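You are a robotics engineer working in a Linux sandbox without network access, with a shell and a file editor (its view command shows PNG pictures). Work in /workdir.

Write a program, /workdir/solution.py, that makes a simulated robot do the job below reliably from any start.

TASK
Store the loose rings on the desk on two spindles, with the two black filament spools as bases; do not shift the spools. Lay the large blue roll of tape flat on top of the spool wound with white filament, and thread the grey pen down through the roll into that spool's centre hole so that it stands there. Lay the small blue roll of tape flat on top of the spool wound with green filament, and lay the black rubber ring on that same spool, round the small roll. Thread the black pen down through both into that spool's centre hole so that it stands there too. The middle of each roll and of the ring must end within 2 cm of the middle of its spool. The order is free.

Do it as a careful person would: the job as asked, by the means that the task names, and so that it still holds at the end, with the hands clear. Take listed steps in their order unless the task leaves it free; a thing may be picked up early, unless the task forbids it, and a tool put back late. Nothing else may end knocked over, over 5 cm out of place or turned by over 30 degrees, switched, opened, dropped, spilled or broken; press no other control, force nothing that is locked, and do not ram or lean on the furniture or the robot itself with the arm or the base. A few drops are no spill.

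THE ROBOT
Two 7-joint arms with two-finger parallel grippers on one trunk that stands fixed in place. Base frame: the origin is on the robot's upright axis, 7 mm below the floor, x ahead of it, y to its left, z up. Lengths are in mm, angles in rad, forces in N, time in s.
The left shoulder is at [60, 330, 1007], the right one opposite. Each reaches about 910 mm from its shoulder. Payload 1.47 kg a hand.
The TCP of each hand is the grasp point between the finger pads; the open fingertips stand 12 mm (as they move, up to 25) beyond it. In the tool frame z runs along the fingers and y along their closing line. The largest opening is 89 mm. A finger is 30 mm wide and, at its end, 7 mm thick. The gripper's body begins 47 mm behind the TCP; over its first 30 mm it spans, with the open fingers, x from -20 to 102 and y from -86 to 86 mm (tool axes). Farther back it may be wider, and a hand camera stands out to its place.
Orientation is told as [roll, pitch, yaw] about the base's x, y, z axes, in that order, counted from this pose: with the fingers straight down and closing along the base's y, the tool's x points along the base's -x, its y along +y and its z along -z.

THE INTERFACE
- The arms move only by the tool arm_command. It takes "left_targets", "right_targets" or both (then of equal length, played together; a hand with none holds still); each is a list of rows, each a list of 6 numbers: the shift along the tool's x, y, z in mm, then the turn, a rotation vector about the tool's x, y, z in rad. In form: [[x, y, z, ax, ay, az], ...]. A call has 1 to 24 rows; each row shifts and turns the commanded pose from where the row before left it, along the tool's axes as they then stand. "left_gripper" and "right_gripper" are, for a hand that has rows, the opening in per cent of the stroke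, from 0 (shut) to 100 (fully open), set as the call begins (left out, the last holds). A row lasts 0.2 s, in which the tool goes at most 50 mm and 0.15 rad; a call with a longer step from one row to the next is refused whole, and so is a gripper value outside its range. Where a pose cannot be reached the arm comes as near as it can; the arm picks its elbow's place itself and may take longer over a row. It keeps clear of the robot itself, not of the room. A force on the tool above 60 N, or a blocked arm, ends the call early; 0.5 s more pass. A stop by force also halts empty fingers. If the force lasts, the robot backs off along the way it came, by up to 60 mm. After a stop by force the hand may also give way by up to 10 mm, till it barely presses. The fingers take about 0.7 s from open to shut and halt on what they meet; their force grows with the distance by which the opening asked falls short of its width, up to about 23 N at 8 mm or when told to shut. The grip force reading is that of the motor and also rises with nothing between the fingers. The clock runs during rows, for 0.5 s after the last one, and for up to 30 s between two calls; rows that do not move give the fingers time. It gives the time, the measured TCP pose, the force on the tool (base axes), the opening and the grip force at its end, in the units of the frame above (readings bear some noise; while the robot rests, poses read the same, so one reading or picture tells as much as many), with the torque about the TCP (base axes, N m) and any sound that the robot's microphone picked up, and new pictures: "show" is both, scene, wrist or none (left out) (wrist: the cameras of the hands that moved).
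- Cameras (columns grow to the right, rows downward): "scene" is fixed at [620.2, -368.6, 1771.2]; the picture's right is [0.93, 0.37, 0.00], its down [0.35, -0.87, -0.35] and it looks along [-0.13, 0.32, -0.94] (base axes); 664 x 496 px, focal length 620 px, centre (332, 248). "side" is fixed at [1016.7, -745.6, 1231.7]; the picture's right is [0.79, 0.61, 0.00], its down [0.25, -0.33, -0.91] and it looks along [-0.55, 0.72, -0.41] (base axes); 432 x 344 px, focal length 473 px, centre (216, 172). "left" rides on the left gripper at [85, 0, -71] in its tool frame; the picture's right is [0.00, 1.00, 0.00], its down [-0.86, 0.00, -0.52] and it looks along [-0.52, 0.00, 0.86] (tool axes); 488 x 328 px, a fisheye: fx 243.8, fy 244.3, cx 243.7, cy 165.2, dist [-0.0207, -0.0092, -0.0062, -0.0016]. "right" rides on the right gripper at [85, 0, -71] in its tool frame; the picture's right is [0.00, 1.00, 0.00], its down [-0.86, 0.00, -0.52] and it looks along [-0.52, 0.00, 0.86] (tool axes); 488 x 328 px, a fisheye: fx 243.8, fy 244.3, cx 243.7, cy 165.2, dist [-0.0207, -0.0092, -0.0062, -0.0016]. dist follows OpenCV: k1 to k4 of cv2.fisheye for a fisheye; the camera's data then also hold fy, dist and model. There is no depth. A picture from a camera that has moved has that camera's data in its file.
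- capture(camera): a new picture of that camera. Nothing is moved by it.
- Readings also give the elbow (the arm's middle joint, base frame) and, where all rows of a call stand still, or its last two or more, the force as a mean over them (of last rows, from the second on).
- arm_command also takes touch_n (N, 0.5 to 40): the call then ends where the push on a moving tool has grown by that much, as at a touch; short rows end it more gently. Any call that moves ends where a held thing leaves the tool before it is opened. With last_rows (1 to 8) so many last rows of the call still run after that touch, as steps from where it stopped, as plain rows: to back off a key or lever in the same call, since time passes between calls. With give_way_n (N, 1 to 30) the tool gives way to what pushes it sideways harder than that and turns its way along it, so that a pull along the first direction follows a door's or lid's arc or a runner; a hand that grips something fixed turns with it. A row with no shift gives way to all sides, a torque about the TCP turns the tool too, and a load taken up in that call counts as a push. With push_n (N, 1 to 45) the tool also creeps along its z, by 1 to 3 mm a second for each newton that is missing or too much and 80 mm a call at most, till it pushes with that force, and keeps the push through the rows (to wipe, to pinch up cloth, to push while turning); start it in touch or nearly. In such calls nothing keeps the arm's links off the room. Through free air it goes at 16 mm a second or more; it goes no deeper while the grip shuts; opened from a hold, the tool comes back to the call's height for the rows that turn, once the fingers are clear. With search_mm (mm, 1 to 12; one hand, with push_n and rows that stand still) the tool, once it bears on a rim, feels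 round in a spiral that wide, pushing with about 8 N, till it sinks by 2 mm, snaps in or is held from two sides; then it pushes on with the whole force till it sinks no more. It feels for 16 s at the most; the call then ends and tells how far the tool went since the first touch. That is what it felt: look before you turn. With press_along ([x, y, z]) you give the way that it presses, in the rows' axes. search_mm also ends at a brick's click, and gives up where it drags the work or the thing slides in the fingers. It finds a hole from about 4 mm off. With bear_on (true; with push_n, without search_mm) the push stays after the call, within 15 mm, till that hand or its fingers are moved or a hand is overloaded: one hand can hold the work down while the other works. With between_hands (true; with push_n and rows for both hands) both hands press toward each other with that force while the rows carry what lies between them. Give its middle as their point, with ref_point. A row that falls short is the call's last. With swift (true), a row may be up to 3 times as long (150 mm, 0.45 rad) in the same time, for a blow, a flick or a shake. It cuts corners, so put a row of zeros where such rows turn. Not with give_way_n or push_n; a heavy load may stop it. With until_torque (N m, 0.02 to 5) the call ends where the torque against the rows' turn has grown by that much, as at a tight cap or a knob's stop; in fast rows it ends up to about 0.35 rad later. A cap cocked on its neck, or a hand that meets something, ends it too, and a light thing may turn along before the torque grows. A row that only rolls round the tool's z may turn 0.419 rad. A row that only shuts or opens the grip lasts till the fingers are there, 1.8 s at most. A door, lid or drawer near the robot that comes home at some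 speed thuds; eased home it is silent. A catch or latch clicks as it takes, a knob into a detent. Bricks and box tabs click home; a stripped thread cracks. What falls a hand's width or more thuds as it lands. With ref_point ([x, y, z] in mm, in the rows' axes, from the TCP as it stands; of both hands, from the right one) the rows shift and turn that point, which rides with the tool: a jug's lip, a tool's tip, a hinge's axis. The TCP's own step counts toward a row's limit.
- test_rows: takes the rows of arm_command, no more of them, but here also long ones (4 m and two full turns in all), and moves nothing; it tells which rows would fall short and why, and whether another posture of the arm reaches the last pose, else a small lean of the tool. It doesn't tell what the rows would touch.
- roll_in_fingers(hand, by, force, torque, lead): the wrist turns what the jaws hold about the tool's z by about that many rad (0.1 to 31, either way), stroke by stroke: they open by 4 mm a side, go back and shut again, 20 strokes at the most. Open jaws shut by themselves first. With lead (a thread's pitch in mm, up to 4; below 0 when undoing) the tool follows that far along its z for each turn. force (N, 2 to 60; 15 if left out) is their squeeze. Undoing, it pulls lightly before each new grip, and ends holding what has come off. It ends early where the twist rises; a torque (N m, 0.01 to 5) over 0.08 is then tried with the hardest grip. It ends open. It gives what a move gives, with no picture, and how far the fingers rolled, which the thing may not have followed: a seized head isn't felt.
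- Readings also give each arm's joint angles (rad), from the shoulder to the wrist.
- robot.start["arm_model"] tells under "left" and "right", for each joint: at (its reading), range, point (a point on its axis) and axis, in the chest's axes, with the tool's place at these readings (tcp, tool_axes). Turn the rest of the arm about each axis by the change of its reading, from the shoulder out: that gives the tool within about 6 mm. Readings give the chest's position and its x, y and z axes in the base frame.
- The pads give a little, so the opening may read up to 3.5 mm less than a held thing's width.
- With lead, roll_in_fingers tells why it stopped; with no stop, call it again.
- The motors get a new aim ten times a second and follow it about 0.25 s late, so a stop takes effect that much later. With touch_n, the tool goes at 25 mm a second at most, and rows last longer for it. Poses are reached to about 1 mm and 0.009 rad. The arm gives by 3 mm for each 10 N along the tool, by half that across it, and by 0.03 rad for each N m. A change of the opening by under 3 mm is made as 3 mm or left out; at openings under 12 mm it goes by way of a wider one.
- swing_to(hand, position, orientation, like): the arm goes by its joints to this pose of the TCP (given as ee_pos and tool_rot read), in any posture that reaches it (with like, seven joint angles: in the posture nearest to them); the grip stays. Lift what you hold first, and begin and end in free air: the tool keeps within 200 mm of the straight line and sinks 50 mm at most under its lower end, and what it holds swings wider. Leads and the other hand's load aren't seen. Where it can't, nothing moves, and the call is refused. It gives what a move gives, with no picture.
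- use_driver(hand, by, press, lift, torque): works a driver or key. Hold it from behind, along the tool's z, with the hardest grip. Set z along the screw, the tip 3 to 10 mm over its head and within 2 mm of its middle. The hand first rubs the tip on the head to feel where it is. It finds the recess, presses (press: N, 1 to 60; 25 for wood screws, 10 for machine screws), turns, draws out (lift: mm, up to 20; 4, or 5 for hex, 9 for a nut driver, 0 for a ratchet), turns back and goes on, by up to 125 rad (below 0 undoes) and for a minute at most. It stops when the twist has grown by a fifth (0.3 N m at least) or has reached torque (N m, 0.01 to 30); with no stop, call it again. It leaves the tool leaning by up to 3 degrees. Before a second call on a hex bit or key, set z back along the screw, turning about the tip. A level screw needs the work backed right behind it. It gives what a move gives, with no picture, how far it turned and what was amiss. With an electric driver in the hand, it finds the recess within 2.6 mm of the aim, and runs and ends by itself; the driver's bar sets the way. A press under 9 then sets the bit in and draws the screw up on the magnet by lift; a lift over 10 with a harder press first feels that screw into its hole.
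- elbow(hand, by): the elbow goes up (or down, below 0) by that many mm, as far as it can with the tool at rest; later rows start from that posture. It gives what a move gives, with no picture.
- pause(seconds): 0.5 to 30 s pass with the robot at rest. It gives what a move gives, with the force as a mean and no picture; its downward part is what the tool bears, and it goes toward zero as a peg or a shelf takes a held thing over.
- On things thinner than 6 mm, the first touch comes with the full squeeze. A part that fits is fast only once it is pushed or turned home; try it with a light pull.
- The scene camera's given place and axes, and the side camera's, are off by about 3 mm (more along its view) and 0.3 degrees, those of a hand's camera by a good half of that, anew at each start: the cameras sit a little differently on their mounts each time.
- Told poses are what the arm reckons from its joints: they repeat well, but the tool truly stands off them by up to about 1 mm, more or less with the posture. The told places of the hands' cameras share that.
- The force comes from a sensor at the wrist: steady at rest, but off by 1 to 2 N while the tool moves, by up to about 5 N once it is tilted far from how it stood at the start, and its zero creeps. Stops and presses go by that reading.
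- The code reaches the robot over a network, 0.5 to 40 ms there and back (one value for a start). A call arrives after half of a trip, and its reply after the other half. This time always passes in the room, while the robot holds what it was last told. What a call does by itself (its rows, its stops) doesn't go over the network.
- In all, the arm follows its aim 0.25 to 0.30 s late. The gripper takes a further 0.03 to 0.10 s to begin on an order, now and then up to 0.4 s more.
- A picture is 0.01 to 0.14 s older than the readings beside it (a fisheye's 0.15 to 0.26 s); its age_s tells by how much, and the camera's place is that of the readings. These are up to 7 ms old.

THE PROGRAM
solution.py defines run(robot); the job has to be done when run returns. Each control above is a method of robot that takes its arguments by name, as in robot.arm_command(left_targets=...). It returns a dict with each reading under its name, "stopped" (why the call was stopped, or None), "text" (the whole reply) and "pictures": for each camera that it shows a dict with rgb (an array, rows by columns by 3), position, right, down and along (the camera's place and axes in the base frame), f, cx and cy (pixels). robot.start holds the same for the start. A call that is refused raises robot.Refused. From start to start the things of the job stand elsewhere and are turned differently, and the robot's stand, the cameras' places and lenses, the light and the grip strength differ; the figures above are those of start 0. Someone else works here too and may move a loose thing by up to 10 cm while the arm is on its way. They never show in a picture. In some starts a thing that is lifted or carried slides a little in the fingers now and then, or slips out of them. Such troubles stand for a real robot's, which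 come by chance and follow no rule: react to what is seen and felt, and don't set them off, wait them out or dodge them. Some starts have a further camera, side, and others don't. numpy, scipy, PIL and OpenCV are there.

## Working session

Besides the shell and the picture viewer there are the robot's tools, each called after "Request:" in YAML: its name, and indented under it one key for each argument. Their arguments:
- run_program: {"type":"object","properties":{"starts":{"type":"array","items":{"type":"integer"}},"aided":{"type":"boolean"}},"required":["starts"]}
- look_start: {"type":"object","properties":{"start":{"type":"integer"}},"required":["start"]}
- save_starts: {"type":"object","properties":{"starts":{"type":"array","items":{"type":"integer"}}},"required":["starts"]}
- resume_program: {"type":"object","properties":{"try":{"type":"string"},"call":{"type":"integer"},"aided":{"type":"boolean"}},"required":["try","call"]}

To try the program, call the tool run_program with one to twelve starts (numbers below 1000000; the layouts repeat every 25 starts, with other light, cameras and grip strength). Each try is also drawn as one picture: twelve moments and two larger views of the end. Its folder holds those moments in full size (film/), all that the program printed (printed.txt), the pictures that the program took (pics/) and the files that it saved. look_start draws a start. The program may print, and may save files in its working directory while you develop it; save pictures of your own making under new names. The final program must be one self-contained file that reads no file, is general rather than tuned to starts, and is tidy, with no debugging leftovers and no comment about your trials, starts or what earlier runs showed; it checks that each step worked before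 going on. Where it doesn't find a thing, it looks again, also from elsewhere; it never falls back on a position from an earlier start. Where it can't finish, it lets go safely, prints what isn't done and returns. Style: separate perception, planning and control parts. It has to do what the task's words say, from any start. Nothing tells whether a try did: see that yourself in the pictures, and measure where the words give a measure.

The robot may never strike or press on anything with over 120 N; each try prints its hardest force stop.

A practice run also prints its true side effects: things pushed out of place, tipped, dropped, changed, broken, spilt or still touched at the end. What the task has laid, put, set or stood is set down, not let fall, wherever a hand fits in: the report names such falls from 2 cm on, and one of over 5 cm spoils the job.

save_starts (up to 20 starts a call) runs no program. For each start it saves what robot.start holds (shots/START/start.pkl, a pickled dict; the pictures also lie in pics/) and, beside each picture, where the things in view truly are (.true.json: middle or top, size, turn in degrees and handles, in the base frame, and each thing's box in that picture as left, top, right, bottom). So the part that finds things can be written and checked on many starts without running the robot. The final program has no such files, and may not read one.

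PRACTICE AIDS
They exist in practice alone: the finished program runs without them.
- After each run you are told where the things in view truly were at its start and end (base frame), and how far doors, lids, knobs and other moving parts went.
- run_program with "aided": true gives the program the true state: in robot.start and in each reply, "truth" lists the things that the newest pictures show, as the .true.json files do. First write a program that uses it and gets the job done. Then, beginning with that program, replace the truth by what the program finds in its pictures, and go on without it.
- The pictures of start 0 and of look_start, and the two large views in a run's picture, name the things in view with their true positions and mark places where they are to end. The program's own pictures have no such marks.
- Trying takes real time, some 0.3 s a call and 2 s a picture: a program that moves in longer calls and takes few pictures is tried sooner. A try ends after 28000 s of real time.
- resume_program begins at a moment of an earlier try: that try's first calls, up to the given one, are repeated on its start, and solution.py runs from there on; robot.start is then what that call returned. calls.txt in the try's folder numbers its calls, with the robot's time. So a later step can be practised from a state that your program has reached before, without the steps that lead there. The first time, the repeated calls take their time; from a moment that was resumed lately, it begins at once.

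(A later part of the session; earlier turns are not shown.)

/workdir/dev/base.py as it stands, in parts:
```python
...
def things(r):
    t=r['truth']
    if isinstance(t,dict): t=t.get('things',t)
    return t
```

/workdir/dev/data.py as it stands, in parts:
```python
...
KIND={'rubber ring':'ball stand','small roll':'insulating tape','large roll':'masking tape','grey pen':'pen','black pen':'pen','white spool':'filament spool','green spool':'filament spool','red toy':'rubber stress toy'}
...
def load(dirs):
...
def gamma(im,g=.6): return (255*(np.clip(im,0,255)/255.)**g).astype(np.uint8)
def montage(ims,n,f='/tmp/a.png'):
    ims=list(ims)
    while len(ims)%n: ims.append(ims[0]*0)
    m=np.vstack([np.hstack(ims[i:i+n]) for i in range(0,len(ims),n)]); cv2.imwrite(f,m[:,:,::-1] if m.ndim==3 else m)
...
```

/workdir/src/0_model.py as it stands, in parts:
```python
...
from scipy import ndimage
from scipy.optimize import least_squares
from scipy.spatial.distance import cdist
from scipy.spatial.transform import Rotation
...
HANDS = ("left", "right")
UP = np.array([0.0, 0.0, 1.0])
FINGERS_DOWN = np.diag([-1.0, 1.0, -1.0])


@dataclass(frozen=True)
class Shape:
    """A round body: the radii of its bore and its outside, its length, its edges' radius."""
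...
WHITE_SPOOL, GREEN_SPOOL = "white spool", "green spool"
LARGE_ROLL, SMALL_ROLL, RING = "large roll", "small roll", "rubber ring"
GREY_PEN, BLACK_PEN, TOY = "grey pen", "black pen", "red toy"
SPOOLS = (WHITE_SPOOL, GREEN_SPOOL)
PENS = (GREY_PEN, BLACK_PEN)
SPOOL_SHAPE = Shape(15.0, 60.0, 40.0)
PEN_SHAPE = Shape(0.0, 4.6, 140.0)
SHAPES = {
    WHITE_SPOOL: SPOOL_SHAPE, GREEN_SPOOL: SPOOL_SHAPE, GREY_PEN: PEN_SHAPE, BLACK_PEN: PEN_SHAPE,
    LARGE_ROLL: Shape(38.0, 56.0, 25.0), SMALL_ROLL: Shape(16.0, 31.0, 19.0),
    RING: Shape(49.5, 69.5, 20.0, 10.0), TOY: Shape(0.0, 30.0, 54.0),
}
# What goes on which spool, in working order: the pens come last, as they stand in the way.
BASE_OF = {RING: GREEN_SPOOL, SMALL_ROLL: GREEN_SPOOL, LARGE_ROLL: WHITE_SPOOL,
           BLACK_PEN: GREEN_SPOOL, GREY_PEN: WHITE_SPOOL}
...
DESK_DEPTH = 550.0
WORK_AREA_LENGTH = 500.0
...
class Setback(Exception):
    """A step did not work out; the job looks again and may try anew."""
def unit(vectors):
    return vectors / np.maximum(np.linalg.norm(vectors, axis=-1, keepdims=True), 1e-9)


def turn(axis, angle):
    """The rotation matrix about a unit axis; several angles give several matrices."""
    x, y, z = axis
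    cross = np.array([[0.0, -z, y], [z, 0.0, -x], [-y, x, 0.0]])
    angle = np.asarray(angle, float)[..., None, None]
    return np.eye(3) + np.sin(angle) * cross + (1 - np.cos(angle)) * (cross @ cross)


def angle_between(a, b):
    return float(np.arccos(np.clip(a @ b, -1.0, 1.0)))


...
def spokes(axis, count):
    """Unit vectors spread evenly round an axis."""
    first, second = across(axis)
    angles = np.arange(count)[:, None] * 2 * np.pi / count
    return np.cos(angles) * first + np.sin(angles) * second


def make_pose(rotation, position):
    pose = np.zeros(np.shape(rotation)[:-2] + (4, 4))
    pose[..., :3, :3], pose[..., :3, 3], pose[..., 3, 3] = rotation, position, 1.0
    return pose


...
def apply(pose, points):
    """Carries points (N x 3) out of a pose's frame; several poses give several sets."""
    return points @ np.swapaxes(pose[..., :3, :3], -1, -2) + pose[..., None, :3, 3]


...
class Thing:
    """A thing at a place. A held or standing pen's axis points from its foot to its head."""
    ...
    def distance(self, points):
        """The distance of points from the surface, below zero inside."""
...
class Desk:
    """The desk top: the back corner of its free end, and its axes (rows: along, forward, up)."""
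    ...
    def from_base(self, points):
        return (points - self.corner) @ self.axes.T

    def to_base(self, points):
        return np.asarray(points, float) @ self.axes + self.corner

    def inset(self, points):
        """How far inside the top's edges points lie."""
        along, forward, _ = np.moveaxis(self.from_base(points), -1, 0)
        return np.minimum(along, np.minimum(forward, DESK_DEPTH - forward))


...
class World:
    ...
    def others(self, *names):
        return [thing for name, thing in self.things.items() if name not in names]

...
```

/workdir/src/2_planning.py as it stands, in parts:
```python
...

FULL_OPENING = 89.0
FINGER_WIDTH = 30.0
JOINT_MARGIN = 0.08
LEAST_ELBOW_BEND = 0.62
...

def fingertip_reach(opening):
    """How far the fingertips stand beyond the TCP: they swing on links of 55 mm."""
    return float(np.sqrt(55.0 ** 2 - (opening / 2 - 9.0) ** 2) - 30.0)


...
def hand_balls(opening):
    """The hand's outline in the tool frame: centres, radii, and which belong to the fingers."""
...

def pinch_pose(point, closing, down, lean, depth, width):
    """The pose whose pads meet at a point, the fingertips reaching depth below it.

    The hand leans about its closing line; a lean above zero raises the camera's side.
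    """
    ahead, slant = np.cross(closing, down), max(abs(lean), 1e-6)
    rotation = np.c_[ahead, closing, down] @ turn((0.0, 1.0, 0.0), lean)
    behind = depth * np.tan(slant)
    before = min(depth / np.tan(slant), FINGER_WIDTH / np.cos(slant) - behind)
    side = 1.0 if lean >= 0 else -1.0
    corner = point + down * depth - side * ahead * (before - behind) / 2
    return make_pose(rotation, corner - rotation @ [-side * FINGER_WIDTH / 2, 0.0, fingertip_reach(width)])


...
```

View /tmp/a.png

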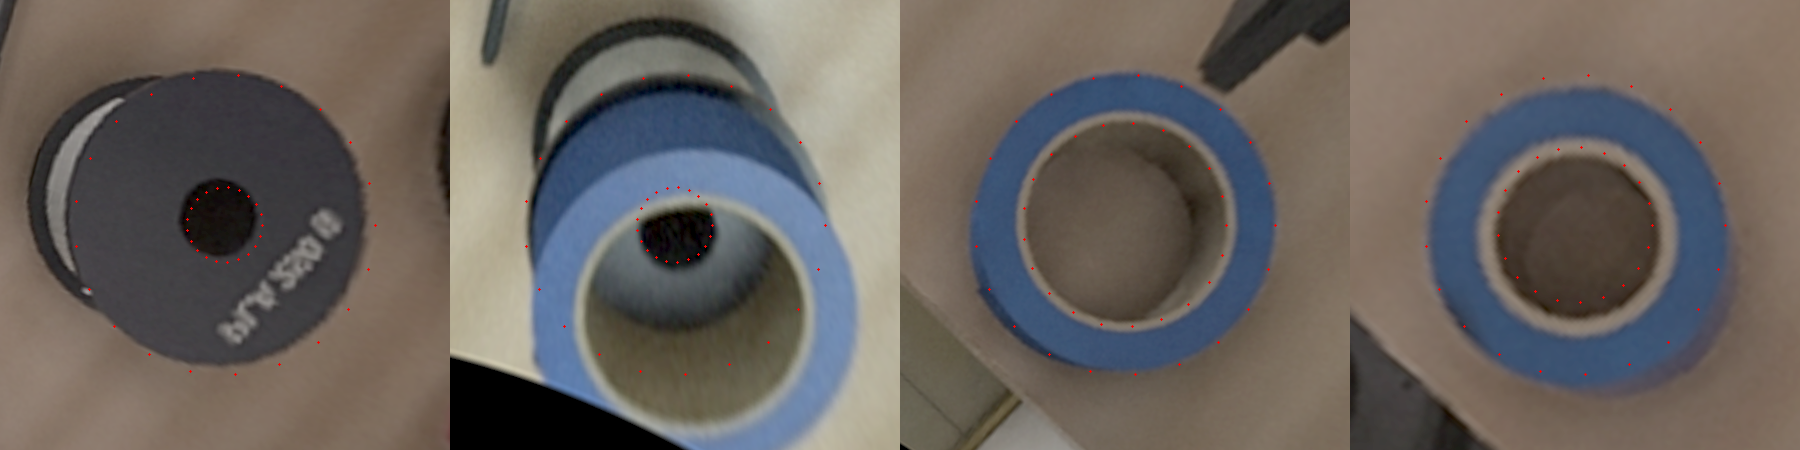

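```bash
cd /workdir && python3 - <<'E'
import re
m=open('src/0_model.py').read(); p=open('src/2_planning.py').read()
# hand geometry moves into the model part
a=p.index('def fingertip_reach'); b=p.index('def pinch_pose')
hand=p[a:b]; p=p[:a]+p[b:]
p=p.replace('FULL_OPENING = 89.0\nFINGER_WIDTH = 30.0\n','')
m=m.replace('FINGERS_DOWN = np.diag([-1.0, 1.0, -1.0])\n','''FINGERS_DOWN = np.diag([-1.0, 1.0, -1.0])
FULL_OPENING = 89.0
FINGER_WIDTH = 30.0
CAMERA_PLACE = np.array([85.0, 0.0, -71.0])
''')
m=m.replace('SMALL_ROLL: Shape(16.0, 31.0, 19.0)','SMALL_ROLL: Shape(17.0, 31.0, 19.0)')
m=m.replace('PENS = (GREY_PEN, BLACK_PEN)\n','ROLLS = (LARGE_ROLL, SMALL_ROLL)\nPENS = (GREY_PEN, BLACK_PEN)\n')
m=m.replace('{RING: GREEN_SPOOL, SMALL_ROLL: GREEN_SPOOL,','{SMALL_ROLL: GREEN_SPOOL, RING: GREEN_SPOOL,')
m=m.replace('from scipy.optimize import least_squares\n','')
m+='\n\n'+hand.rstrip()+'\n'
open('src/0_model.py','w').write(m); open('src/2_planning.py','w').write(p)
E
cat > src/1_perception.py <<'E'


# ======================================================================================
# Perception
# ======================================================================================

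# Tones are mixes of log red, green and blue: lightness, warmth and greenness.
TONE_MIX = np.array([[1 / 3, 1 / 3, 1 / 3], [1.0, 0.0, -1.0], [-0.5, 1.0, -0.5]], np.float32)
FISHEYE_FIELD = 1.0
CORE_THICKNESS = 3.0
MAP_CELL = 2.0


def ramp(values, low, high):
    return np.clip((values - low) / (high - low), 0.0, 1.0)


def sample(image, pixels):
    """The image's values at pixels (N x 2 or M x N x 2), zero outside it."""
    grid = pixels.reshape(-1, *pixels.shape[-2:]).astype(np.float32)
    return cv2.remap(image, grid, None, cv2.INTER_LINEAR).reshape(pixels.shape[:-1] + image.shape[2:])


class View:
    """A picture and its camera. A hand camera's view leaves out what its own hand covers."""

    def __init__(self, picture, tool_pose=None, opening=None):
        self.eye = np.array(picture["position"], float)
        self.axes = np.array([picture["right"], picture["down"], picture["along"]], float)
        self.focal = np.array([picture["f"], picture.get("fy", picture["f"])])
        self.middle = np.array([picture["cx"], picture["cy"]])
        self.distortion = [*picture["dist"][::-1], 1.0] if picture.get("model") == "fisheye" else None
        rgb = picture["rgb"].astype(np.float32)
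        self.tones = np.log(cv2.GaussianBlur(rgb, (0, 0), 0.8) + 6.0) @ TONE_MIX.T
        self.usable = self._usable_part(rgb.shape[:2], tool_pose, opening)
        self.coarse_edges, self.fine_edges = (self._edge_tensor(rgb, blur) for blur in (1.8, 0.9))

    def _usable_part(self, size, tool_pose, opening):
        usable = np.pad(np.ones(np.subtract(size, 4), np.float32), 2)
        if self.distortion:
            offsets = (np.moveaxis(np.indices(size)[::-1], 0, -1) - self.middle) / self.focal
            usable[np.linalg.norm(offsets, axis=-1) > np.polyval(self.distortion, FISHEYE_FIELD)] = 0.0
        if tool_pose is not None:
            centres, radii, is_finger = hand_balls(round(opening))
            for side in (-1, 1):
                own = (side * centres[:, 1] >= 0) & (centres[:, 2] > CAMERA_PLACE[2] + 5.0)
                for part in (own & is_finger, own & (centres[:, 2] < 0.0)):
                    rim = centres[part, None] + radii[part, None, None] * spokes(UP, 8)
                    pixels = self.project(apply(tool_pose, rim.reshape(-1, 3)))
                    cv2.fillConvexPoly(usable, cv2.convexHull(pixels.round().astype(np.int32)), 0.0)
            usable = cv2.erode(usable, np.ones((11, 11)))
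        return usable

    def _edge_tensor(self, rgb, blur):
        """Products of the colours' slopes (xx, xy, yy), in units of the picture's grain."""
        down, right = np.gradient(np.log(cv2.GaussianBlur(rgb, (0, 0), blur) + 40.0), axis=(0, 1))
        slopes = [slope @ (TONE_MIX.T * np.float32([1.0, 0.9, 0.6])) for slope in (right, down)]
        tensor = np.stack([(slopes[i] * slopes[j]).sum(-1) for i, j in ((0, 0), (0, 1), (1, 1))], -1)
        grain = np.median((tensor[..., 0] + tensor[..., 2])[self.usable > 0])
        return tensor / np.float32(max(grain, (0.005 / blur) ** 2))

    def project(self, points):
        local = (points - self.eye) @ self.axes.T
        if self.distortion:
            radius = np.maximum(np.hypot(local[..., 0], local[..., 1]), 1e-6)
            angle = np.minimum(np.arctan2(radius, local[..., 2]), 1.3)
            scale = angle * np.polyval(self.distortion, angle ** 2) / radius
        else:
            scale = 1 / np.maximum(local[..., 2], 1.0)
        return local[..., :2] * scale[..., None] * self.focal + self.middle

    def shows(self, points, things=()):
        """Which points are in the picture and not hidden behind one of the things."""
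        shown = sample(self.usable, self.project(points)) > 0.99
        if things:
            rays = points + np.geomspace(2.0, 170.0, 30)[:, None, None] * unit(self.eye - points)
            for thing in things:
                shown &= thing.distance(rays).min(0) > -0.6
        return shown

    def tones_at(self, points):
        return sample(self.tones, self.project(points))

    def edge_support(self, points, normals, coarse=False):
        """From 0 to 1, how clearly edges run through the points, square to the normals in the picture."""
        xx, xy, yy = np.moveaxis(sample(self.coarse_edges if coarse else self.fine_edges, self.project(points)), -1, 0)
        x, y = normals.T
        crosswise = np.maximum(xx * x * x + 2 * xy * x * y + yy * y * y, 0.0)
        strength = np.maximum(np.sqrt(crosswise) - np.sqrt(np.maximum(xx + yy - crosswise, 0.0)), 0.0)
        return strength / (strength + 5.0)


def find_desk(view, height):
    """The desk is warmer and lighter than its surroundings, along two long edges and its free end."""
    ahead, leftward = np.meshgrid(np.arange(-200.0, 1400.0, 3.0), np.arange(-1100.0, 1100.0, 3.0), indexing="ij")
    points = np.dstack([ahead, leftward, np.full(ahead.shape, height)])
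    woodiness = ndimage.gaussian_filter(view.tones_at(points) @ [0.3, 1.05, -0.7], 1.0)
    slopes = np.dstack(np.gradient(woodiness))
    steepness = np.linalg.norm(slopes, axis=-1)
    chosen = (steepness > 0.012) & ndimage.binary_erosion(view.shows(points), iterations=4)
    places, inward = points[chosen][:, :2], slopes[chosen] / (steepness[chosen, None] + 0.015)
    offsets = np.arange(-1800.0, 1800.0, 2.0)

    def votes(normal, among=True):
        weights = np.clip(inward @ normal, 0.0, 1.0) ** 4 * among
        counts = np.bincount(((places @ normal - offsets[0]) / 2.0 + 0.5).astype(int), weights, len(offsets))
        return np.sqrt(ndimage.gaussian_filter1d(counts, 1.2))

    def frame(heading):
        along = np.array([np.cos(heading), np.sin(heading)])
        forward = np.array([along[1], -along[0]])
        front_votes = np.roll(ndimage.maximum_filter1d(votes(-forward), 15), -int(DESK_DEPTH / 2.0))
        sides = votes(forward) * front_votes
        back = offsets[sides.argmax()]
        ends = votes(along, np.abs(places @ forward - back - DESK_DEPTH / 2) < DESK_DEPTH / 2)
        corner = along * offsets[ends.argmax()] + forward * back
        return sides.max() * ends.max(), Desk(np.r_[corner, height], np.array([[*along, 0.0], [*forward, 0.0], UP]))

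    rough = max(np.radians(np.arange(0.0, 360.0, 0.8)), key=lambda heading: frame(heading)[0])
    return max(map(frame, rough + np.radians(np.arange(-0.8, 0.9, 0.2))), key=lambda found: found[0])[1]


def outline(thing, eye):
    """Points on a thing's edges as they appear from the eye, and the edges' directions there."""
    shape = thing.shape
    if thing.name in PENS:
        side = unit(np.cross(thing.axis, eye - thing.centre))
        towards = np.cross(side, thing.axis)
        points = [np.linspace(thing.foot, thing.top, 36) + sign * shape.outer * side for sign in (-1, 1)]
        for end in (thing.foot, thing.top):
            bulge = -np.sign((eye - end) @ (end - thing.centre)) * 0.8 * shape.outer * towards
            points.append(end + bulge + np.linspace(-2.0, 2.0, 6)[:, None] * side)
        return np.concatenate(points), np.repeat([thing.axis, side], [72, 12], axis=0)
    outward = spokes(thing.axis, 48)
    tangents = np.cross(thing.axis, outward)
    if shape.rounding:
        core = thing.centre + outward * (shape.inner + shape.outer) / 2
        circles = [core + sign * shape.rounding * unit(np.cross(tangents, eye - core)) for sign in (-1, 1)]
    else:
        bore = shape.inner + CORE_THICKNESS * (thing.name in ROLLS)
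        circles = [thing.top + shape.outer * outward, thing.foot + shape.outer * outward, thing.top + bore * outward]
    return np.concatenate(circles), np.tile(tangents, (len(circles), 1))


def face(thing, eye):
    """Points well within a thing's outline, on the surface that is turned to the eye."""
    shape = thing.shape
    if thing.name in PENS:
        side = unit(np.cross(thing.axis, eye - thing.centre))
        return np.linspace(thing.foot, thing.top, 38)[1:-1] + shape.outer * np.cross(side, thing.axis)
    circle = spokes(thing.axis, 36) * (shape.inner + shape.outer + CORE_THICKNESS * (thing.name in ROLLS)) / 2
    if shape.rounding:
        return thing.centre + circle + shape.rounding * unit(eye - thing.centre - circle)
    return thing.top + circle


@dataclass(frozen=True)
class Sighting:
    """A thing as a picture shows it: the shares of it that are in view, that have edges, that have its colour."""
    thing: Thing
    motion: np.ndarray
    in_view: float
    edges: float
    colour: float

    @property
    def quality(self):
        return self.edges * self.colour * min(1.0, self.in_view / 0.5)


class Sight:
    """Finds and measures things in one view, telling their colours by the desk's."""

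    def __init__(self, view, desk):
        self.view, self.desk = view, desk
        spots = desk.to_base(list(product(np.arange(20, WORK_AREA_LENGTH, 12), np.arange(20, DESK_DEPTH - 20, 12), [0])))
        wood = view.tones_at(spots)[view.shows(spots)]
        if len(wood) < 10:
            raise Setback("the desk is not in view")
        light, warmth, _ = np.moveaxis(view.tones - np.median(wood[wood[:, 1] >= np.median(wood[:, 1])], 0), -1, 0)
        self.blue = ramp(-warmth, 0.6, 0.85)
        self.red = ramp(warmth, 0.15, 0.35)
        self.drab = np.maximum(ramp(-warmth, 0.15, 0.33), ramp(-light, 0.6, 1.0)) * ramp(warmth, -1.15, -0.9)
        self.unlike_wood = -warmth - 0.35 * light

    def _colour_map(self, name):
        return self.blue if name in ROLLS else self.red if name == TOY else self.drab

    def _marks(self, things, hiding):
        """What shows of the things: edge points, their normals in the picture, and points on each face."""
        view, hiding = self.view, [*things, *hiding]
        points, directions = map(np.concatenate, zip(*(outline(thing, view.eye) for thing in things)))
        shown = view.shows(points, hiding)
        runs = unit(view.project(points + directions) - view.project(points))
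        faces = [face(thing, view.eye) for thing in things]
        return points[shown], runs[shown] @ [[0, 1], [-1, 0]], [spots[view.shows(spots, hiding)] for spots in faces]

    def _colour_match(self, things, faces, motions):
        matches = [sample(self._colour_map(thing.name), self.view.project(apply(motions, spots)))
                   for thing, spots in zip(things, faces) if len(spots)]
        return np.concatenate(matches, -1).mean(-1) if matches else 0.0

    def fit(self, things, shift, twist=(0.0, 0.0, 0.0), frame=None, hiding=()):
        """Moves the things as one until their outlines lie on the picture's edges.

        Shift and twist say how far off they may be along and about the frame's axes. The search
        draws motions at random, each round from the spread of the best ones of the round before.
        """
        frame = make_pose(np.eye(3), things[0].centre) if frame is None else frame
        leeway, random = np.r_[shift, twist], np.random.default_rng(0)

        def motion(steps):
            steps = steps * leeway
            return frame @ make_pose(Rotation.from_rotvec(steps[..., 3:]).as_matrix(), steps[..., :3]) @ np.linalg.inv(frame)

        mean, trials = np.zeros(6), random.standard_normal((900, 6)) * (leeway > 0)
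        for stage in range(12):
            current = motion(mean)
            moved = [thing.moved(current) for thing in things]
            points, normals, faces = self._marks(moved, hiding)
            if len(points) < 12:
                return Sighting(moved[0], current, 0.0, 0.0, 0.0)
            changes = motion(trials) @ np.linalg.inv(current)
            scores = (self.view.edge_support(apply(changes, points), normals, coarse=stage < 3).mean(-1)
                      + 0.25 * self._colour_match(moved, faces, changes) - 0.003 * (trials ** 2).sum(1))
            best = trials[np.argsort(-scores)[:20]]
            mean = best.mean(0)
            trials = np.r_[best, mean + 0.3 * random.standard_normal((200, 20)) @ (best - mean)]
        support = self.view.edge_support(points, normals)
        return Sighting(moved[0], current, len(points) / 84, ramp(support, 0.15, 0.35).mean(),
                        self._colour_match(moved, faces, np.eye(4)))

    def _plan_view(self, image, height):
        """The points of a level grid over the work area, the image there, and where that is known."""
        along, forward = np.meshgrid(np.arange(-90.0, WORK_AREA_LENGTH + 190.0, MAP_CELL),
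                                     np.arange(-90.0, DESK_DEPTH + 90.0, MAP_CELL), indexing="ij")
        points = self.desk.to_base(np.dstack([along, forward, np.full(along.shape, height)]))
        return points, sample(image, self.view.project(points)), self.view.shows(points)

    def _peaks(self, scores, points, count):
        """The grid cells over the desk with the highest local scores."""
        peaks = (scores == ndimage.maximum_filter(scores, 11)) & (scores > 0.25) & (self.desk.inset(points) > -15.0)
        cells = np.argwhere(peaks & (self.desk.from_base(points)[..., 0] < WORK_AREA_LENGTH + 100.0))
        return [tuple(cell) for cell in cells[np.argsort(-scores[tuple(cells.T)])[:count]]]

    def round_guesses(self, name, lift=0.0, count=4):
        """Places where a round thing may lie flat, at a height over the desk."""
        shape = SHAPES[name]
        widest = shape.length / 2 if name in (RING, TOY) else shape.length
        points, colour, known = self._plan_view(self._colour_map(name), lift + widest)
        steps = np.arange(-40, 41) * MAP_CELL
        radius = np.hypot(*np.meshgrid(steps, steps))
        bore = 0.0 if name in SPOOLS else shape.inner
        body = (radius >= bore) & (radius <= shape.outer)
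        margin = ~body & (radius >= bore - 10.0) & (radius <= shape.outer + 10.0)
        scores = cv2.filter2D(np.where(known, colour, 0.3).astype(np.float32), -1, body / body.sum() - 0.8 * margin / margin.sum())
        return [Thing(name, points[cell] + UP * (shape.length / 2 - widest), UP) for cell in self._peaks(scores, points, count)]

    def pen_guesses(self, name, lift=0.0, count=6):
        """Places where a pen may lie level, at a height over the desk: stripes with wood on both sides."""
        points, image, known = self._plan_view(self.unlike_wood, lift + PEN_SHAPE.outer)
        known = ndimage.binary_erosion(known, iterations=4)
        doubt = np.where(known & (self.desk.inset(points) > 8.0), 0.0, 0.25).astype(np.float32)
        cells = np.moveaxis(np.indices(image.shape)[::-1], 0, -1)
        offsets = np.moveaxis(np.indices((73, 73)) - 36, 0, -1) * MAP_CELL
        headings, scores = np.radians(np.arange(0, 180, 3)), []
        for heading in headings:
            along, side = np.array([[np.cos(heading), np.sin(heading)], [-np.sin(heading), np.cos(heading)]])
            flanks = np.maximum(*(sample(image, cells + sign * side[::-1] * 9.0 / MAP_CELL) for sign in (-1, 1)))
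            line = ramp(-np.abs(offsets @ side), -2.5, 0.0) * (np.abs(offsets @ along) < PEN_SHAPE.length / 2)
            scores.append(cv2.filter2D(np.maximum(ramp(image - flanks, 0.04, 0.28) * known, doubt), -1, line / line.sum()))
        best = headings[np.argmax(scores, 0)]
        return [Thing(name, points[cell], np.array([np.cos(best[cell]), np.sin(best[cell]), 0.0]) @ self.desk.axes)
                for cell in self._peaks(np.max(scores, 0) - 0.1, points, count)]

    def lightness(self, pen):
        """How light a pen is against what lies beside it."""
        spots = face(pen, self.view.eye)
        side = 11.0 * unit(np.cross(pen.axis, self.view.eye - pen.centre))
        beside = np.maximum(self.view.tones_at(spots + side), self.view.tones_at(spots - side))
        return float(np.median((self.view.tones_at(spots) - beside)[self.view.shows(spots), 0]))

    def greenness(self, spool):
        """How much greener than its flange a spool's winding is, on the side that faces the camera."""
        outward = spokes(UP, 120)
        outward = outward[outward @ unit((self.view.eye - spool.centre) * [1, 1, 0]) > 0.75]
        spots = np.concatenate([spool.foot + 54.0 * outward + UP * height for height in range(6, 26, 2)])
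        flange = self.view.tones_at(face(spool, self.view.eye))
        return float(np.percentile(self.view.tones_at(spots)[:, 2], 70) - np.median(flange[:, 2]))
E
cat > dev/t_desk.py <<'E'
import sys,time; sys.path.insert(0,'/workdir/dev')
from data import *
exec(open('/workdir/src/0_model.py').read()+open('/workdir/src/1_perception.py').read())
R=pickle.load(open('/workdir/dev/set1.pkl','rb')); D=pickle.load(open('/workdir/dev/desk.pkl','rb'))
P=[(s,pickle.load(open(f'/workdir/shots/{s}/start.pkl','rb'))['pictures']['scene']) for s in range(15)]+[(r['s'],r['pic']) for r in R if r['tag']=='survey']
for s,p in P:
    t=time.time(); d=find_desk(View(p),740.); O,u,v,z=D[s]
    print(s,(d.corner[:2]-O).round(),round(np.degrees(angle_between(d.axes[0,:2],u)),1),round(time.time()-t,1),end=' | ')
E
OMP_NUM_THREADS=1 python3 dev/t_desk.py
```

```text
0 [-294. -567.] 41.2 0.7 | 1 [ -55. -411.] 0.5 1.2 | 2 [-195. -146.] 0.8 1.6 | 3 [-224. -266.] 2.4 1.0 | 4 [407. 252.] 91.1 1.7 | 5 [ -44. -204.] 90.0 1.1 | 6 [-257. -318.] 3.9 1.3 | 7 [-314. -276.] 3.6 1.2 | 8 [-167. -130.] 1.0 0.9 | 9 [-149. -148.] 1.5 1.2 | 10 [-200. -236.] 0.1 1.3 | 11 [-155. -153.] 1.2 1.3 | 12 [-328. -315.] 0.0 1.4 | 13 [-345. -722.] 41.3 1.3 | 14 [-155. -155.] 2.4 1.6 | 0 [ -49. -194.] 89.6 0.6 | 4 [-140. -166.] 2.1 1.8 | 1 [ -55. -442.] 0.9 1.2 | 11 [-155. -153.] 1.2 1.3 | 12 [-326. -316.] 0.0 1.4 | 13 [-345. -722.] 41.3 1.3 | 2 [-341. -706.] 38.4 1.6 | 3 [-224. -266.] 2.4 1.0 | 5 [   6. -664.] 0.4 1.1 | 7 [-318. -799.] 40.8 1.2 | 
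```

```bash
cd /workdir && python3 - <<'E'
p=open('src/1_perception.py').read()
p=p.replace('''    def votes(normal, among=True):
        weights = np.clip(inward @ normal, 0.0, 1.0) ** 4 * among
''','''    def votes(normal, sign=1.0, among=True):
        weights = np.clip(sign * inward @ normal, 0.0, 1.0) ** 4 * among
''').replace('votes(-forward)','votes(forward, -1.0)').replace('votes(along, np.abs','votes(along, among=np.abs')
open('src/1_perception.py','w').write(p)
E
OMP_NUM_THREADS=1 python3 dev/t_desk.py
```

```text
0 [2. 5.] 0.0 0.8 | 1 [0. 2.] 0.3 1.3 | 2 [3. 2.] 0.4 1.6 | 3 [-0.  1.] 0.1 1.1 | 4 [ 0. -2.] 0.1 1.8 | 5 [1. 1.] 0.2 1.1 | 6 [-1. -1.] 0.3 1.3 | 7 [-0.  2.] 0.0 1.3 | 8 [2. 1.] 0.2 1.0 | 9 [1. 1.] 0.2 1.3 | 10 [-2.  4.] 0.1 1.3 | 11 [-3. -1.] 0.2 1.4 | 12 [ 2. -0.] 0.2 1.5 | 13 [-2.  2.] 0.1 1.4 | 14 [ 0. -2.] 0.0 1.7 | 0 [2. 5.] 0.0 0.7 | 4 [ 0. -2.] 0.1 2.0 | 1 [0. 2.] 0.3 1.2 | 11 [-3. -1.] 0.2 1.4 | 12 [ 0. -2.] 0.2 1.5 | 13 [-2.  2.] 0.1 1.4 | 2 [3. 2.] 0.4 1.7 | 3 [-0.  1.] 0.1 1.1 | 5 [1. 1.] 0.2 1.1 | 7 [-0.  2.] 0.0 1.3 | 
```

```bash
cd /workdir && cat > /tmp/t.py <<'E'
import sys,time; sys.path.insert(0,'/workdir/dev')
from data import *
src=open('/workdir/src/0_model.py').read()+open('/workdir/src/1_perception.py').read()
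src=src.replace("    rough = max(","    H=np.arange(0,360,.8); S=np.array([frame(np.radians(h))[0] for h in H]); d=(H-H[S.argmax()]+180)%360-180; S2=S*(abs(d)>6); print('%.2f@%d'%(S2.max()/S.max(),d[S2.argmax()]),end=' ')\n    rough = max(")
exec(src)
for s in range(15): find_desk(View(pickle.load(open(f'/workdir/shots/{s}/start.pkl','rb'))['pictures']['scene']),740.)
E
OMP_NUM_THREADS=1 python3 /tmp/t.py
cat > dev/t_scene.py <<'E'
import sys,time; sys.path.insert(0,'/workdir/dev')
from data import *
exec(open('/workdir/src/0_model.py').read()+open('/workdir/src/1_perception.py').read())
R=pickle.load(open('/workdir/dev/set1.pkl','rb')); D=pickle.load(open('/workdir/dev/desk.pkl','rb'))
for r in R:
    if r['tag']!='survey': continue
    O,u,v,z=D[r['s']]; desk=Desk(np.r_[O,740],np.array([[*u,0],[*v,0],[0,0,1.]])); t0=time.time(); S=Sight(View(r['pic']),desk); print('==',r['s'])
    for n in (WHITE_SPOOL,LARGE_ROLL,SMALL_ROLL,RING,GREY_PEN):
        T=np.array([t['centre'] for m,t in r['truth'].items() if KIND[m]==KIND[n]]); out=[]
        for g in (S.pen_guesses(n) if n in PENS else S.round_guesses(n)):
            f=S.fit([g],(3,3,0),(0,0,.03*(n in PENS))); e=np.linalg.norm((T-f.thing.centre)[:,:2],axis=1).min()
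            out.append(f'{e:.0f}:{f.edges:.2f},{f.colour:.2f}' if e<20 else f'[{f.edges:.2f},{f.colour:.2f}]')
        print('  ',n[:5],*out,end='')
    print('  toy',[desk.from_base(g.centre).round()[:2].tolist() for g in S.round_guesses(TOY)],round(time.time()-t0,1))
E
OMP_NUM_THREADS=1 python3 dev/t_scene.py
```

```text
0.56@180 0.72@-180 0.73@179 0.77@180 0.69@179 0.74@180 0.60@-180 0.74@179 0.69@-180 0.69@179 0.65@179 0.71@179 0.64@180 0.63@180 0.67@-180 == 0
   white 6:1.00,1.00 8:1.00,1.00 [0.24,1.00] [0.11,0.91]   large 10:1.00,1.00   small 10:1.00,1.00 [0.44,0.58]   rubbe 7:1.00,1.00 [0.56,0.72] [0.39,0.88] [0.39,0.88]   grey  5:0.94,1.00 10:0.94,1.00 [0.49,0.38] [0.42,0.31] [0.44,0.39] [0.57,0.30]  toy [[268.0, 104.0]] 1.6
== 4
   white 7:0.99,1.00 8:1.00,1.00 [0.12,0.99] [0.29,0.98]   large 9:0.97,1.00   small 9:1.00,1.00 [0.28,0.50]   rubbe 8:0.99,1.00 [0.36,0.65] [0.12,1.00] [0.05,0.95]   grey  6:0.96,0.98 9:0.89,1.00 [0.48,0.52] [0.38,0.29] [0.35,0.35] [0.40,0.36]  toy [[270.0, 108.0]] 1.5
== 1
   white 3:1.00,1.00 4:1.00,1.00 [0.57,1.00] [0.46,1.00]   large 4:1.00,1.00 [0.67,0.57] [0.57,0.40]   small 3:1.00,1.00 [0.45,0.61]   rubbe 3:1.00,1.00 [0.26,0.95] [0.63,0.56] [0.22,0.89]   grey  3:0.98,0.97 5:0.94,1.00 [0.60,0.51] [0.52,1.00] [0.54,0.55] [0.52,0.46]  toy [[266.0, 100.0]] 1.5
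== 11
   white 11:0.97,1.00 12:0.98,1.00 [0.44,1.00] [0.51,1.00]   large 9:1.00,1.00   small 10:1.00,1.00   rubbe 11:1.00,1.00 [0.44,0.85] [0.35,0.99] [0.42,0.67]   grey  13:0.98,0.67 11:0.92,0.99 [0.83,1.00] [0.83,1.00] [0.83,1.00] [0.83,1.00]  toy [[262.0, 98.0]] 1.5
== 12
   white 4:1.00,1.00 7:0.97,1.00 [0.58,1.00] [0.20,1.00]   large 3:1.00,1.00   small 3:1.00,1.00   rubbe 5:1.00,1.00 [0.34,0.98] [0.43,0.81] [0.29,1.00]   grey  4:0.96,0.43 4:0.93,1.00 [0.51,1.00] [0.41,0.86] [0.40,0.93] [0.31,0.78]  toy [[264.0, 104.0]] 1.4
== 13
   white 4:0.98,1.00 5:1.00,1.00 [0.59,1.00] [0.20,1.00]   large 5:1.00,1.00   small 4:1.00,1.00   rubbe 5:1.00,1.00 [0.47,0.68] [0.34,0.85] [0.39,0.80]   grey  5:0.94,0.99 3:0.88,0.83 [0.58,1.00] [0.50,1.00] [0.56,0.94] [0.27,0.84]  toy [[264.0, 98.0], [264.0, 100.0], [264.0, 102.0], [266.0, 98.0]] 1.5
== 2
   white 5:1.00,1.00 5:0.98,1.00 [0.56,1.00] [0.20,1.00]   large 4:1.00,1.00   small 5:1.00,1.00   rubbe 4:1.00,1.00 [0.26,0.87] [0.26,0.88] [0.26,0.87]   grey  6:0.93,1.00 6:0.86,0.98 [0.60,1.00] [0.50,1.00] [0.70,0.97] [0.35,0.29]  toy [[266.0, 100.0], [268.0, 100.0]] 1.5
== 3
   white 2:1.00,1.00 4:0.98,1.00 [0.47,1.00] [0.19,1.00]   large 2:1.00,1.00 [0.53,0.98] [0.52,0.70]   small 3:1.00,1.00 [0.45,0.86] [0.31,0.99] [0.26,0.84]   rubbe 2:1.00,1.00 [0.53,0.73] [0.20,0.97] [0.43,0.68]   grey  5:0.96,0.97 5:0.94,1.00 [0.52,1.00] [0.54,0.72] [0.41,0.90] [0.28,0.90]  toy [[262.0, 104.0]] 1.6
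== 5
   white 4:0.97,1.00 3:0.97,1.00 6:0.83,1.00 [0.57,1.00]   large 4:0.99,1.00   small 4:1.00,1.00   rubbe 5:1.00,1.00 [0.54,0.93] [0.41,0.95] [0.29,0.94]   grey  4:0.98,0.97 5:0.94,1.00 [0.38,0.63] [0.29,0.13] [0.25,0.23] [0.58,0.98]  toy [[264.0, 108.0]] 1.5
== 7
   white 4:0.99,1.00 2:1.00,1.00 [0.65,1.00] [0.22,1.00]   large 3:1.00,1.00   small 3:1.00,1.00   rubbe 3:1.00,1.00 [0.43,0.77] [0.40,0.95] [0.45,0.75]   grey  3:0.97,0.96 4:0.88,0.95 [0.52,0.39] [0.53,0.47] [0.43,0.54] [0.27,0.23]  toy [[268.0, 102.0]] 1.5
```

```bash
cd /workdir && python3 - <<'E'
p=open('src/1_perception.py').read()
a=p.index('        ends = votes(along'); b=p.index('    rough = max(')
p=p[:a]+'''        inset = DESK_DEPTH / 2 - np.abs(places @ forward - back - DESK_DEPTH / 2)
        ends = votes(along, among=inset > 0)
        end = offsets[ends.argmax()]
        edge_run = (places @ along - end)[(np.abs(inset) < 12) & (np.abs(inward @ forward) > 0.6)]
        stops_there = (np.abs(edge_run - 150) < 150).sum() / ((np.abs(edge_run) < 300).sum() + 1)
        desk = Desk(np.r_[along * end + forward * back, height], np.array([[*along, 0.0], [*forward, 0.0], UP]))
        return sides.max() * ends.max() * stops_there, desk

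'''+p[b:]
a=p.index('    def _peaks'); b=p.index('    def round_guesses')
p=p[:a]+'''    def _peaks(self, scores, points, count):
        """The grid cells over the work area that score highest, each apart from the others."""
        in_area = (self.desk.inset(points) > -15.0) & (self.desk.from_base(points)[..., 0] < WORK_AREA_LENGTH + 100.0)
        scores, cells = scores * in_area, []
        while len(cells) < count and scores.max() > 0.25:
            cells.append(np.unravel_index(scores.argmax(), scores.shape))
            scores[np.linalg.norm(points - points[cells[-1]], axis=-1) < 16.0] = 0.0
        return cells

'''+p[b:]
open('src/1_perception.py','w').write(p)
E
OMP_NUM_THREADS=1 python3 /tmp/t.py &
cat > /tmp/t2.py <<'E'
import sys,time; sys.path.insert(0,'/workdir/dev')
from data import *
src=open('/workdir/src/0_model.py').read()+open('/workdir/src/1_perception.py').read()
src=src.replace("        best = headings[np","        self.dbg=(np.max(scores,0),image,points)\n        best = headings[np"); exec(src)
R=pickle.load(open('/workdir/dev/set1.pkl','rb')); D=pickle.load(open('/workdir/dev/desk.pkl','rb')); ims=[]
for r in R:
    if r['tag']!='survey': continue
    O,u,v,z=D[r['s']]; desk=Desk(np.r_[O,740],np.array([[*u,0],[*v,0],[0,0,1.]])); S=Sight(View(r['pic']),desk); S.pen_guesses(GREY_PEN)
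    ims.append(np.vstack([np.clip(S.dbg[1]*200+50,0,255),S.dbg[0]*255]).astype(np.uint8))
montage(ims,5)
E
OMP_NUM_THREADS=1 python3 /tmp/t2.py; wait
```

```text
0.54@179 0.55@-180 0.47@179 0.47@180 0.65@179 0.54@179 0.44@89 0.56@179 0.43@-180 0.43@179 0.53@179 0.44@179 0.39@180 0.44@90 0.43@-180 
```

View /tmp/a.png

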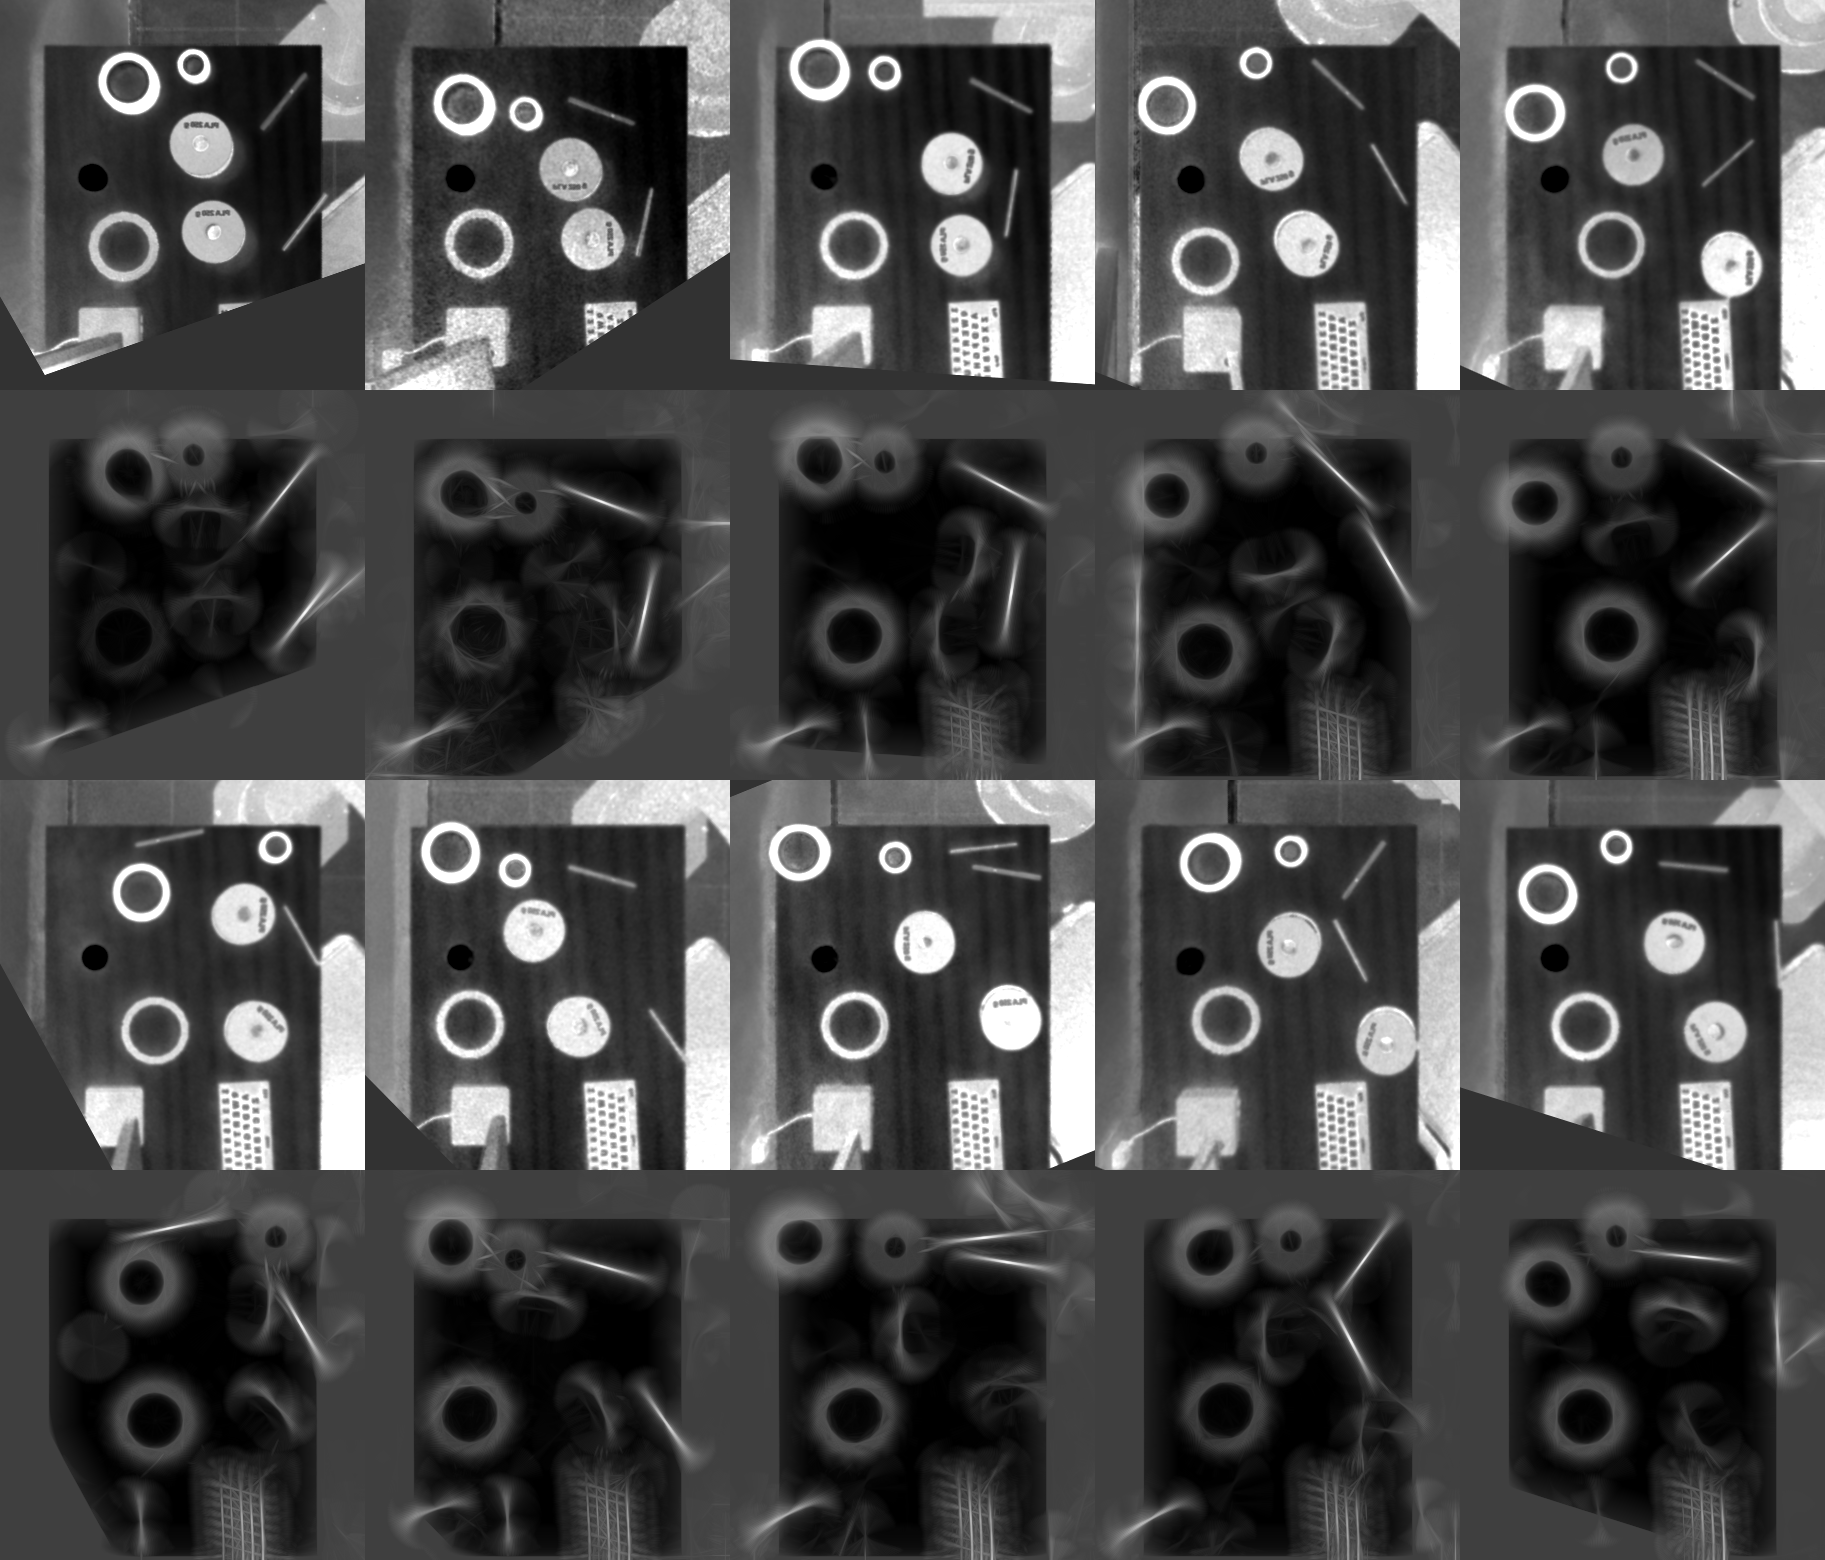

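```bash
cd /workdir && cat >> dev/data.py <<'E'
E
cat > dev/common.py <<'E'
import sys,time; sys.path.insert(0,'/workdir/dev')
from data import *
exec(open('/workdir/src/0_model.py').read()+open('/workdir/src/1_perception.py').read())
D=pickle.load(open('/workdir/dev/desk.pkl','rb'))
def tdesk(s):
    O,u,v,z=D[s%25]; return Desk(np.r_[O,z],np.array([[*u,0],[*v,0],[0,0,1.]]))
def tool(r):
    h=r['cam']; return make_pose(Rotation.from_euler('xyz',r['rd'][h+'_tool_rot']).as_matrix()@FINGERS_DOWN,r['rd'][h+'_ee_pos'])
def mkview(r):
    return View(r['pic'],tool(r),r['rd'][r['cam']+'_width']) if r['cam'] in HANDS else View(r['pic'])
def tthings(r):
    out={}
    for n,t in r['truth'].items():
        a=np.radians(t['yaw']); ax=UP
        if n in PENS and np.diff(t['foot_top_z'])[0]<100: ax=np.array([np.cos(a),np.sin(a),0])
        out[n]=Thing(n,np.array(t['centre'],float),ax)
    return out
def draw(r,view,things,hid=(),k=1):
    im=gamma(r['pic']['rgb']).copy(); im[view.usable<.5]=im[view.usable<.5]//2+np.uint8([60,0,0]); im=cv2.resize(im,None,fx=k,fy=k,interpolation=cv2.INTER_CUBIC)
    for t in things:
        p=outline(t,view.eye)[0]
        for u in view.project(p[view.shows(p,[*things,*hid])]): cv2.circle(im,tuple(((u+.5)*k-.5).round().astype(int).tolist()),k//2,(0,255,0),-1)
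    return im
E
cat > dev/t_wrist.py <<'E'
exec(open('/workdir/dev/common.py').read())
R=pickle.load(open('/workdir/dev/set1.pkl','rb')); rng=np.random.default_rng(0); G={}; bad=[]
for r in R:
    if r['cam'] not in HANDS or not r['tag'].startswith(('spool','look','gripped','placed','hover')): continue
    n=r['tag'].split(':')[1]; T=tthings(r); t=T[n]; v=mkview(r); S=Sight(v,tdesk(r['s'])); oth=[x for m,x in T.items() if m!=n]
    g=replace(t,centre=t.centre+rng.normal(0,[5,5,1]),axis=turn(UP,rng.normal(0,.02))@t.axis)
    f=S.fit([g],(6,6,5 if n in SPOOLS else 1.5),(0,0,.03*(n in PENS)),hiding=oth); e=f.thing.centre-t.centre
    a=rng.uniform(0,6.3); g=replace(t,centre=t.centre+45*np.array([np.cos(a),np.sin(a),0])); f2=S.fit([g],(6,6,1.5),(0,0,.03*(n in PENS)),hiding=oth)
    G.setdefault(r['tag'],[]).append([np.linalg.norm(e[:2]),e[2],f.in_view,f.edges,f.colour,f2.edges*f2.colour**.5,S.greenness(f.thing) if n in SPOOLS else S.lightness(f.thing) if n in PENS else 0])
    if np.linalg.norm(e[:2])>4.5 or f.edges*f.colour<.65: bad.append(draw(r,v,[f.thing],oth)); print('bad',r['s'],r['tag'],e.round(),round(f.edges,2),round(f.colour,2))
for k,v in G.items():
    v=np.array(v); print(f'{k:22s} exy {v[:,0].mean():.1f}/{v[:,0].max():.1f} ez {v[:,1].mean():.1f}±{v[:,1].std():.1f} view {v[:,2].min():.2f} edges {np.median(v[:,3]):.2f}/{v[:,3].min():.2f} col {v[:,4].min():.2f} neg {v[:,5].max():.2f} x {v[:,6].min():.2f}..{v[:,6].max():.2f}')
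if bad: montage(bad[:16],4)
E
OMP_NUM_THREADS=1 python3 dev/t_wrist.py
```

```text
bad 0 gripped:rubber ring [ 2. -6. -3.] 0.78 1.0
bad 0 hover:rubber ring [ 0. -5. -3.] 0.61 0.99
bad 0 hover:black pen [ 3. -3. -1.] 0.62 1.0
bad 0 placed:grey pen [ 7.  3. -2.] 0.82 0.94
bad 4 spool:green spool [ 1. -5. -6.] 0.95 1.0
bad 4 gripped:rubber ring [-7. -3. -3.] 0.49 1.0
bad 4 hover:rubber ring [-8.  1. -4.] 0.58 1.0
bad 4 placed:black pen [ 5. -3. -3.] 0.62 0.99
bad 4 placed:grey pen [ 7.  4. -3.] 0.68 0.96
bad 11 spool:green spool [ 5. -1. -2.] 0.99 1.0
bad 11 gripped:rubber ring [-0.  5. -7.] 0.96 1.0
bad 11 hover:rubber ring [-2.  4. -8.] 0.94 1.0
bad 11 gripped:small roll [ 3. -4.  1.] 0.36 0.0
bad 11 look:black pen [-2.  5. -2.] 1.0 1.0
bad 11 look:grey pen [-1.  5. -0.] 0.95 1.0
bad 11 gripped:grey pen [-0.  4. -1.] 0.95 1.0
bad 11 placed:grey pen [  1. -12.  -2.] 0.83 0.97
bad 12 gripped:rubber ring [-4. -9. -2.] 0.73 1.0
bad 12 hover:rubber ring [-8. -3. -3.] 0.53 1.0
bad 12 hover:black pen [ 1. -0. -0.] 0.73 0.22
bad 12 placed:black pen [-0.  4.  0.] 0.5 0.99
bad 12 hover:grey pen [ 2. 10. -3.] 0.74 1.0
bad 13 gripped:grey pen [-5. -5.  4.] 1.0 1.0
bad 13 hover:grey pen [2. 4. 3.] 0.7 1.0
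bad 13 placed:grey pen [  2. -11.   0.] 0.6 0.99
bad 2 gripped:rubber ring [-6. -7. -3.] 0.74 1.0
bad 2 look:small roll [-4.  0.  2.] 1.0 1.0
bad 2 look:small roll [-3.  4. -0.] 1.0 1.0
bad 2 placed:small roll [-4.  1.  1.] 0.97 1.0
bad 2 placed:grey pen [ 8.  2. -0.] 0.73 0.98
bad 3 gripped:rubber ring [-9. -6. -3.] 0.49 1.0
bad 3 hover:rubber ring [-8. -1. -3.] 0.43 1.0
bad 3 placed:rubber ring [-12.  15.   1.] 0.47 1.0
bad 3 hover:black pen [ 3. -2. -0.] 0.44 1.0
bad 3 placed:black pen [ 4. 18.  0.] 0.01 0.58
bad 3 hover:grey pen [ 4. 10. -0.] 0.72 0.99
bad 3 placed:grey pen [1. 0. 2.] 0.57 1.0
bad 5 gripped:rubber ring [-6. -3. -6.] 0.76 1.0
bad 5 hover:rubber ring [-10.   2.  -2.] 0.53 1.0Traceback (most recent call last):
  File "/workdir/dev/t_wrist.py", line 5, in <module>
    n=r['tag'].split(':')[1]; T=tthings(r); t=T[n]; v=mkview(r); S=Sight(v,tdesk(r['s'])); oth=[x for m,x in T.items() if m!=n]
                                                                   ~~~~~^^^^^^^^^^^^^^^^^
  File "<string>", line 439, in __init__
Setback: the desk is not in view
```

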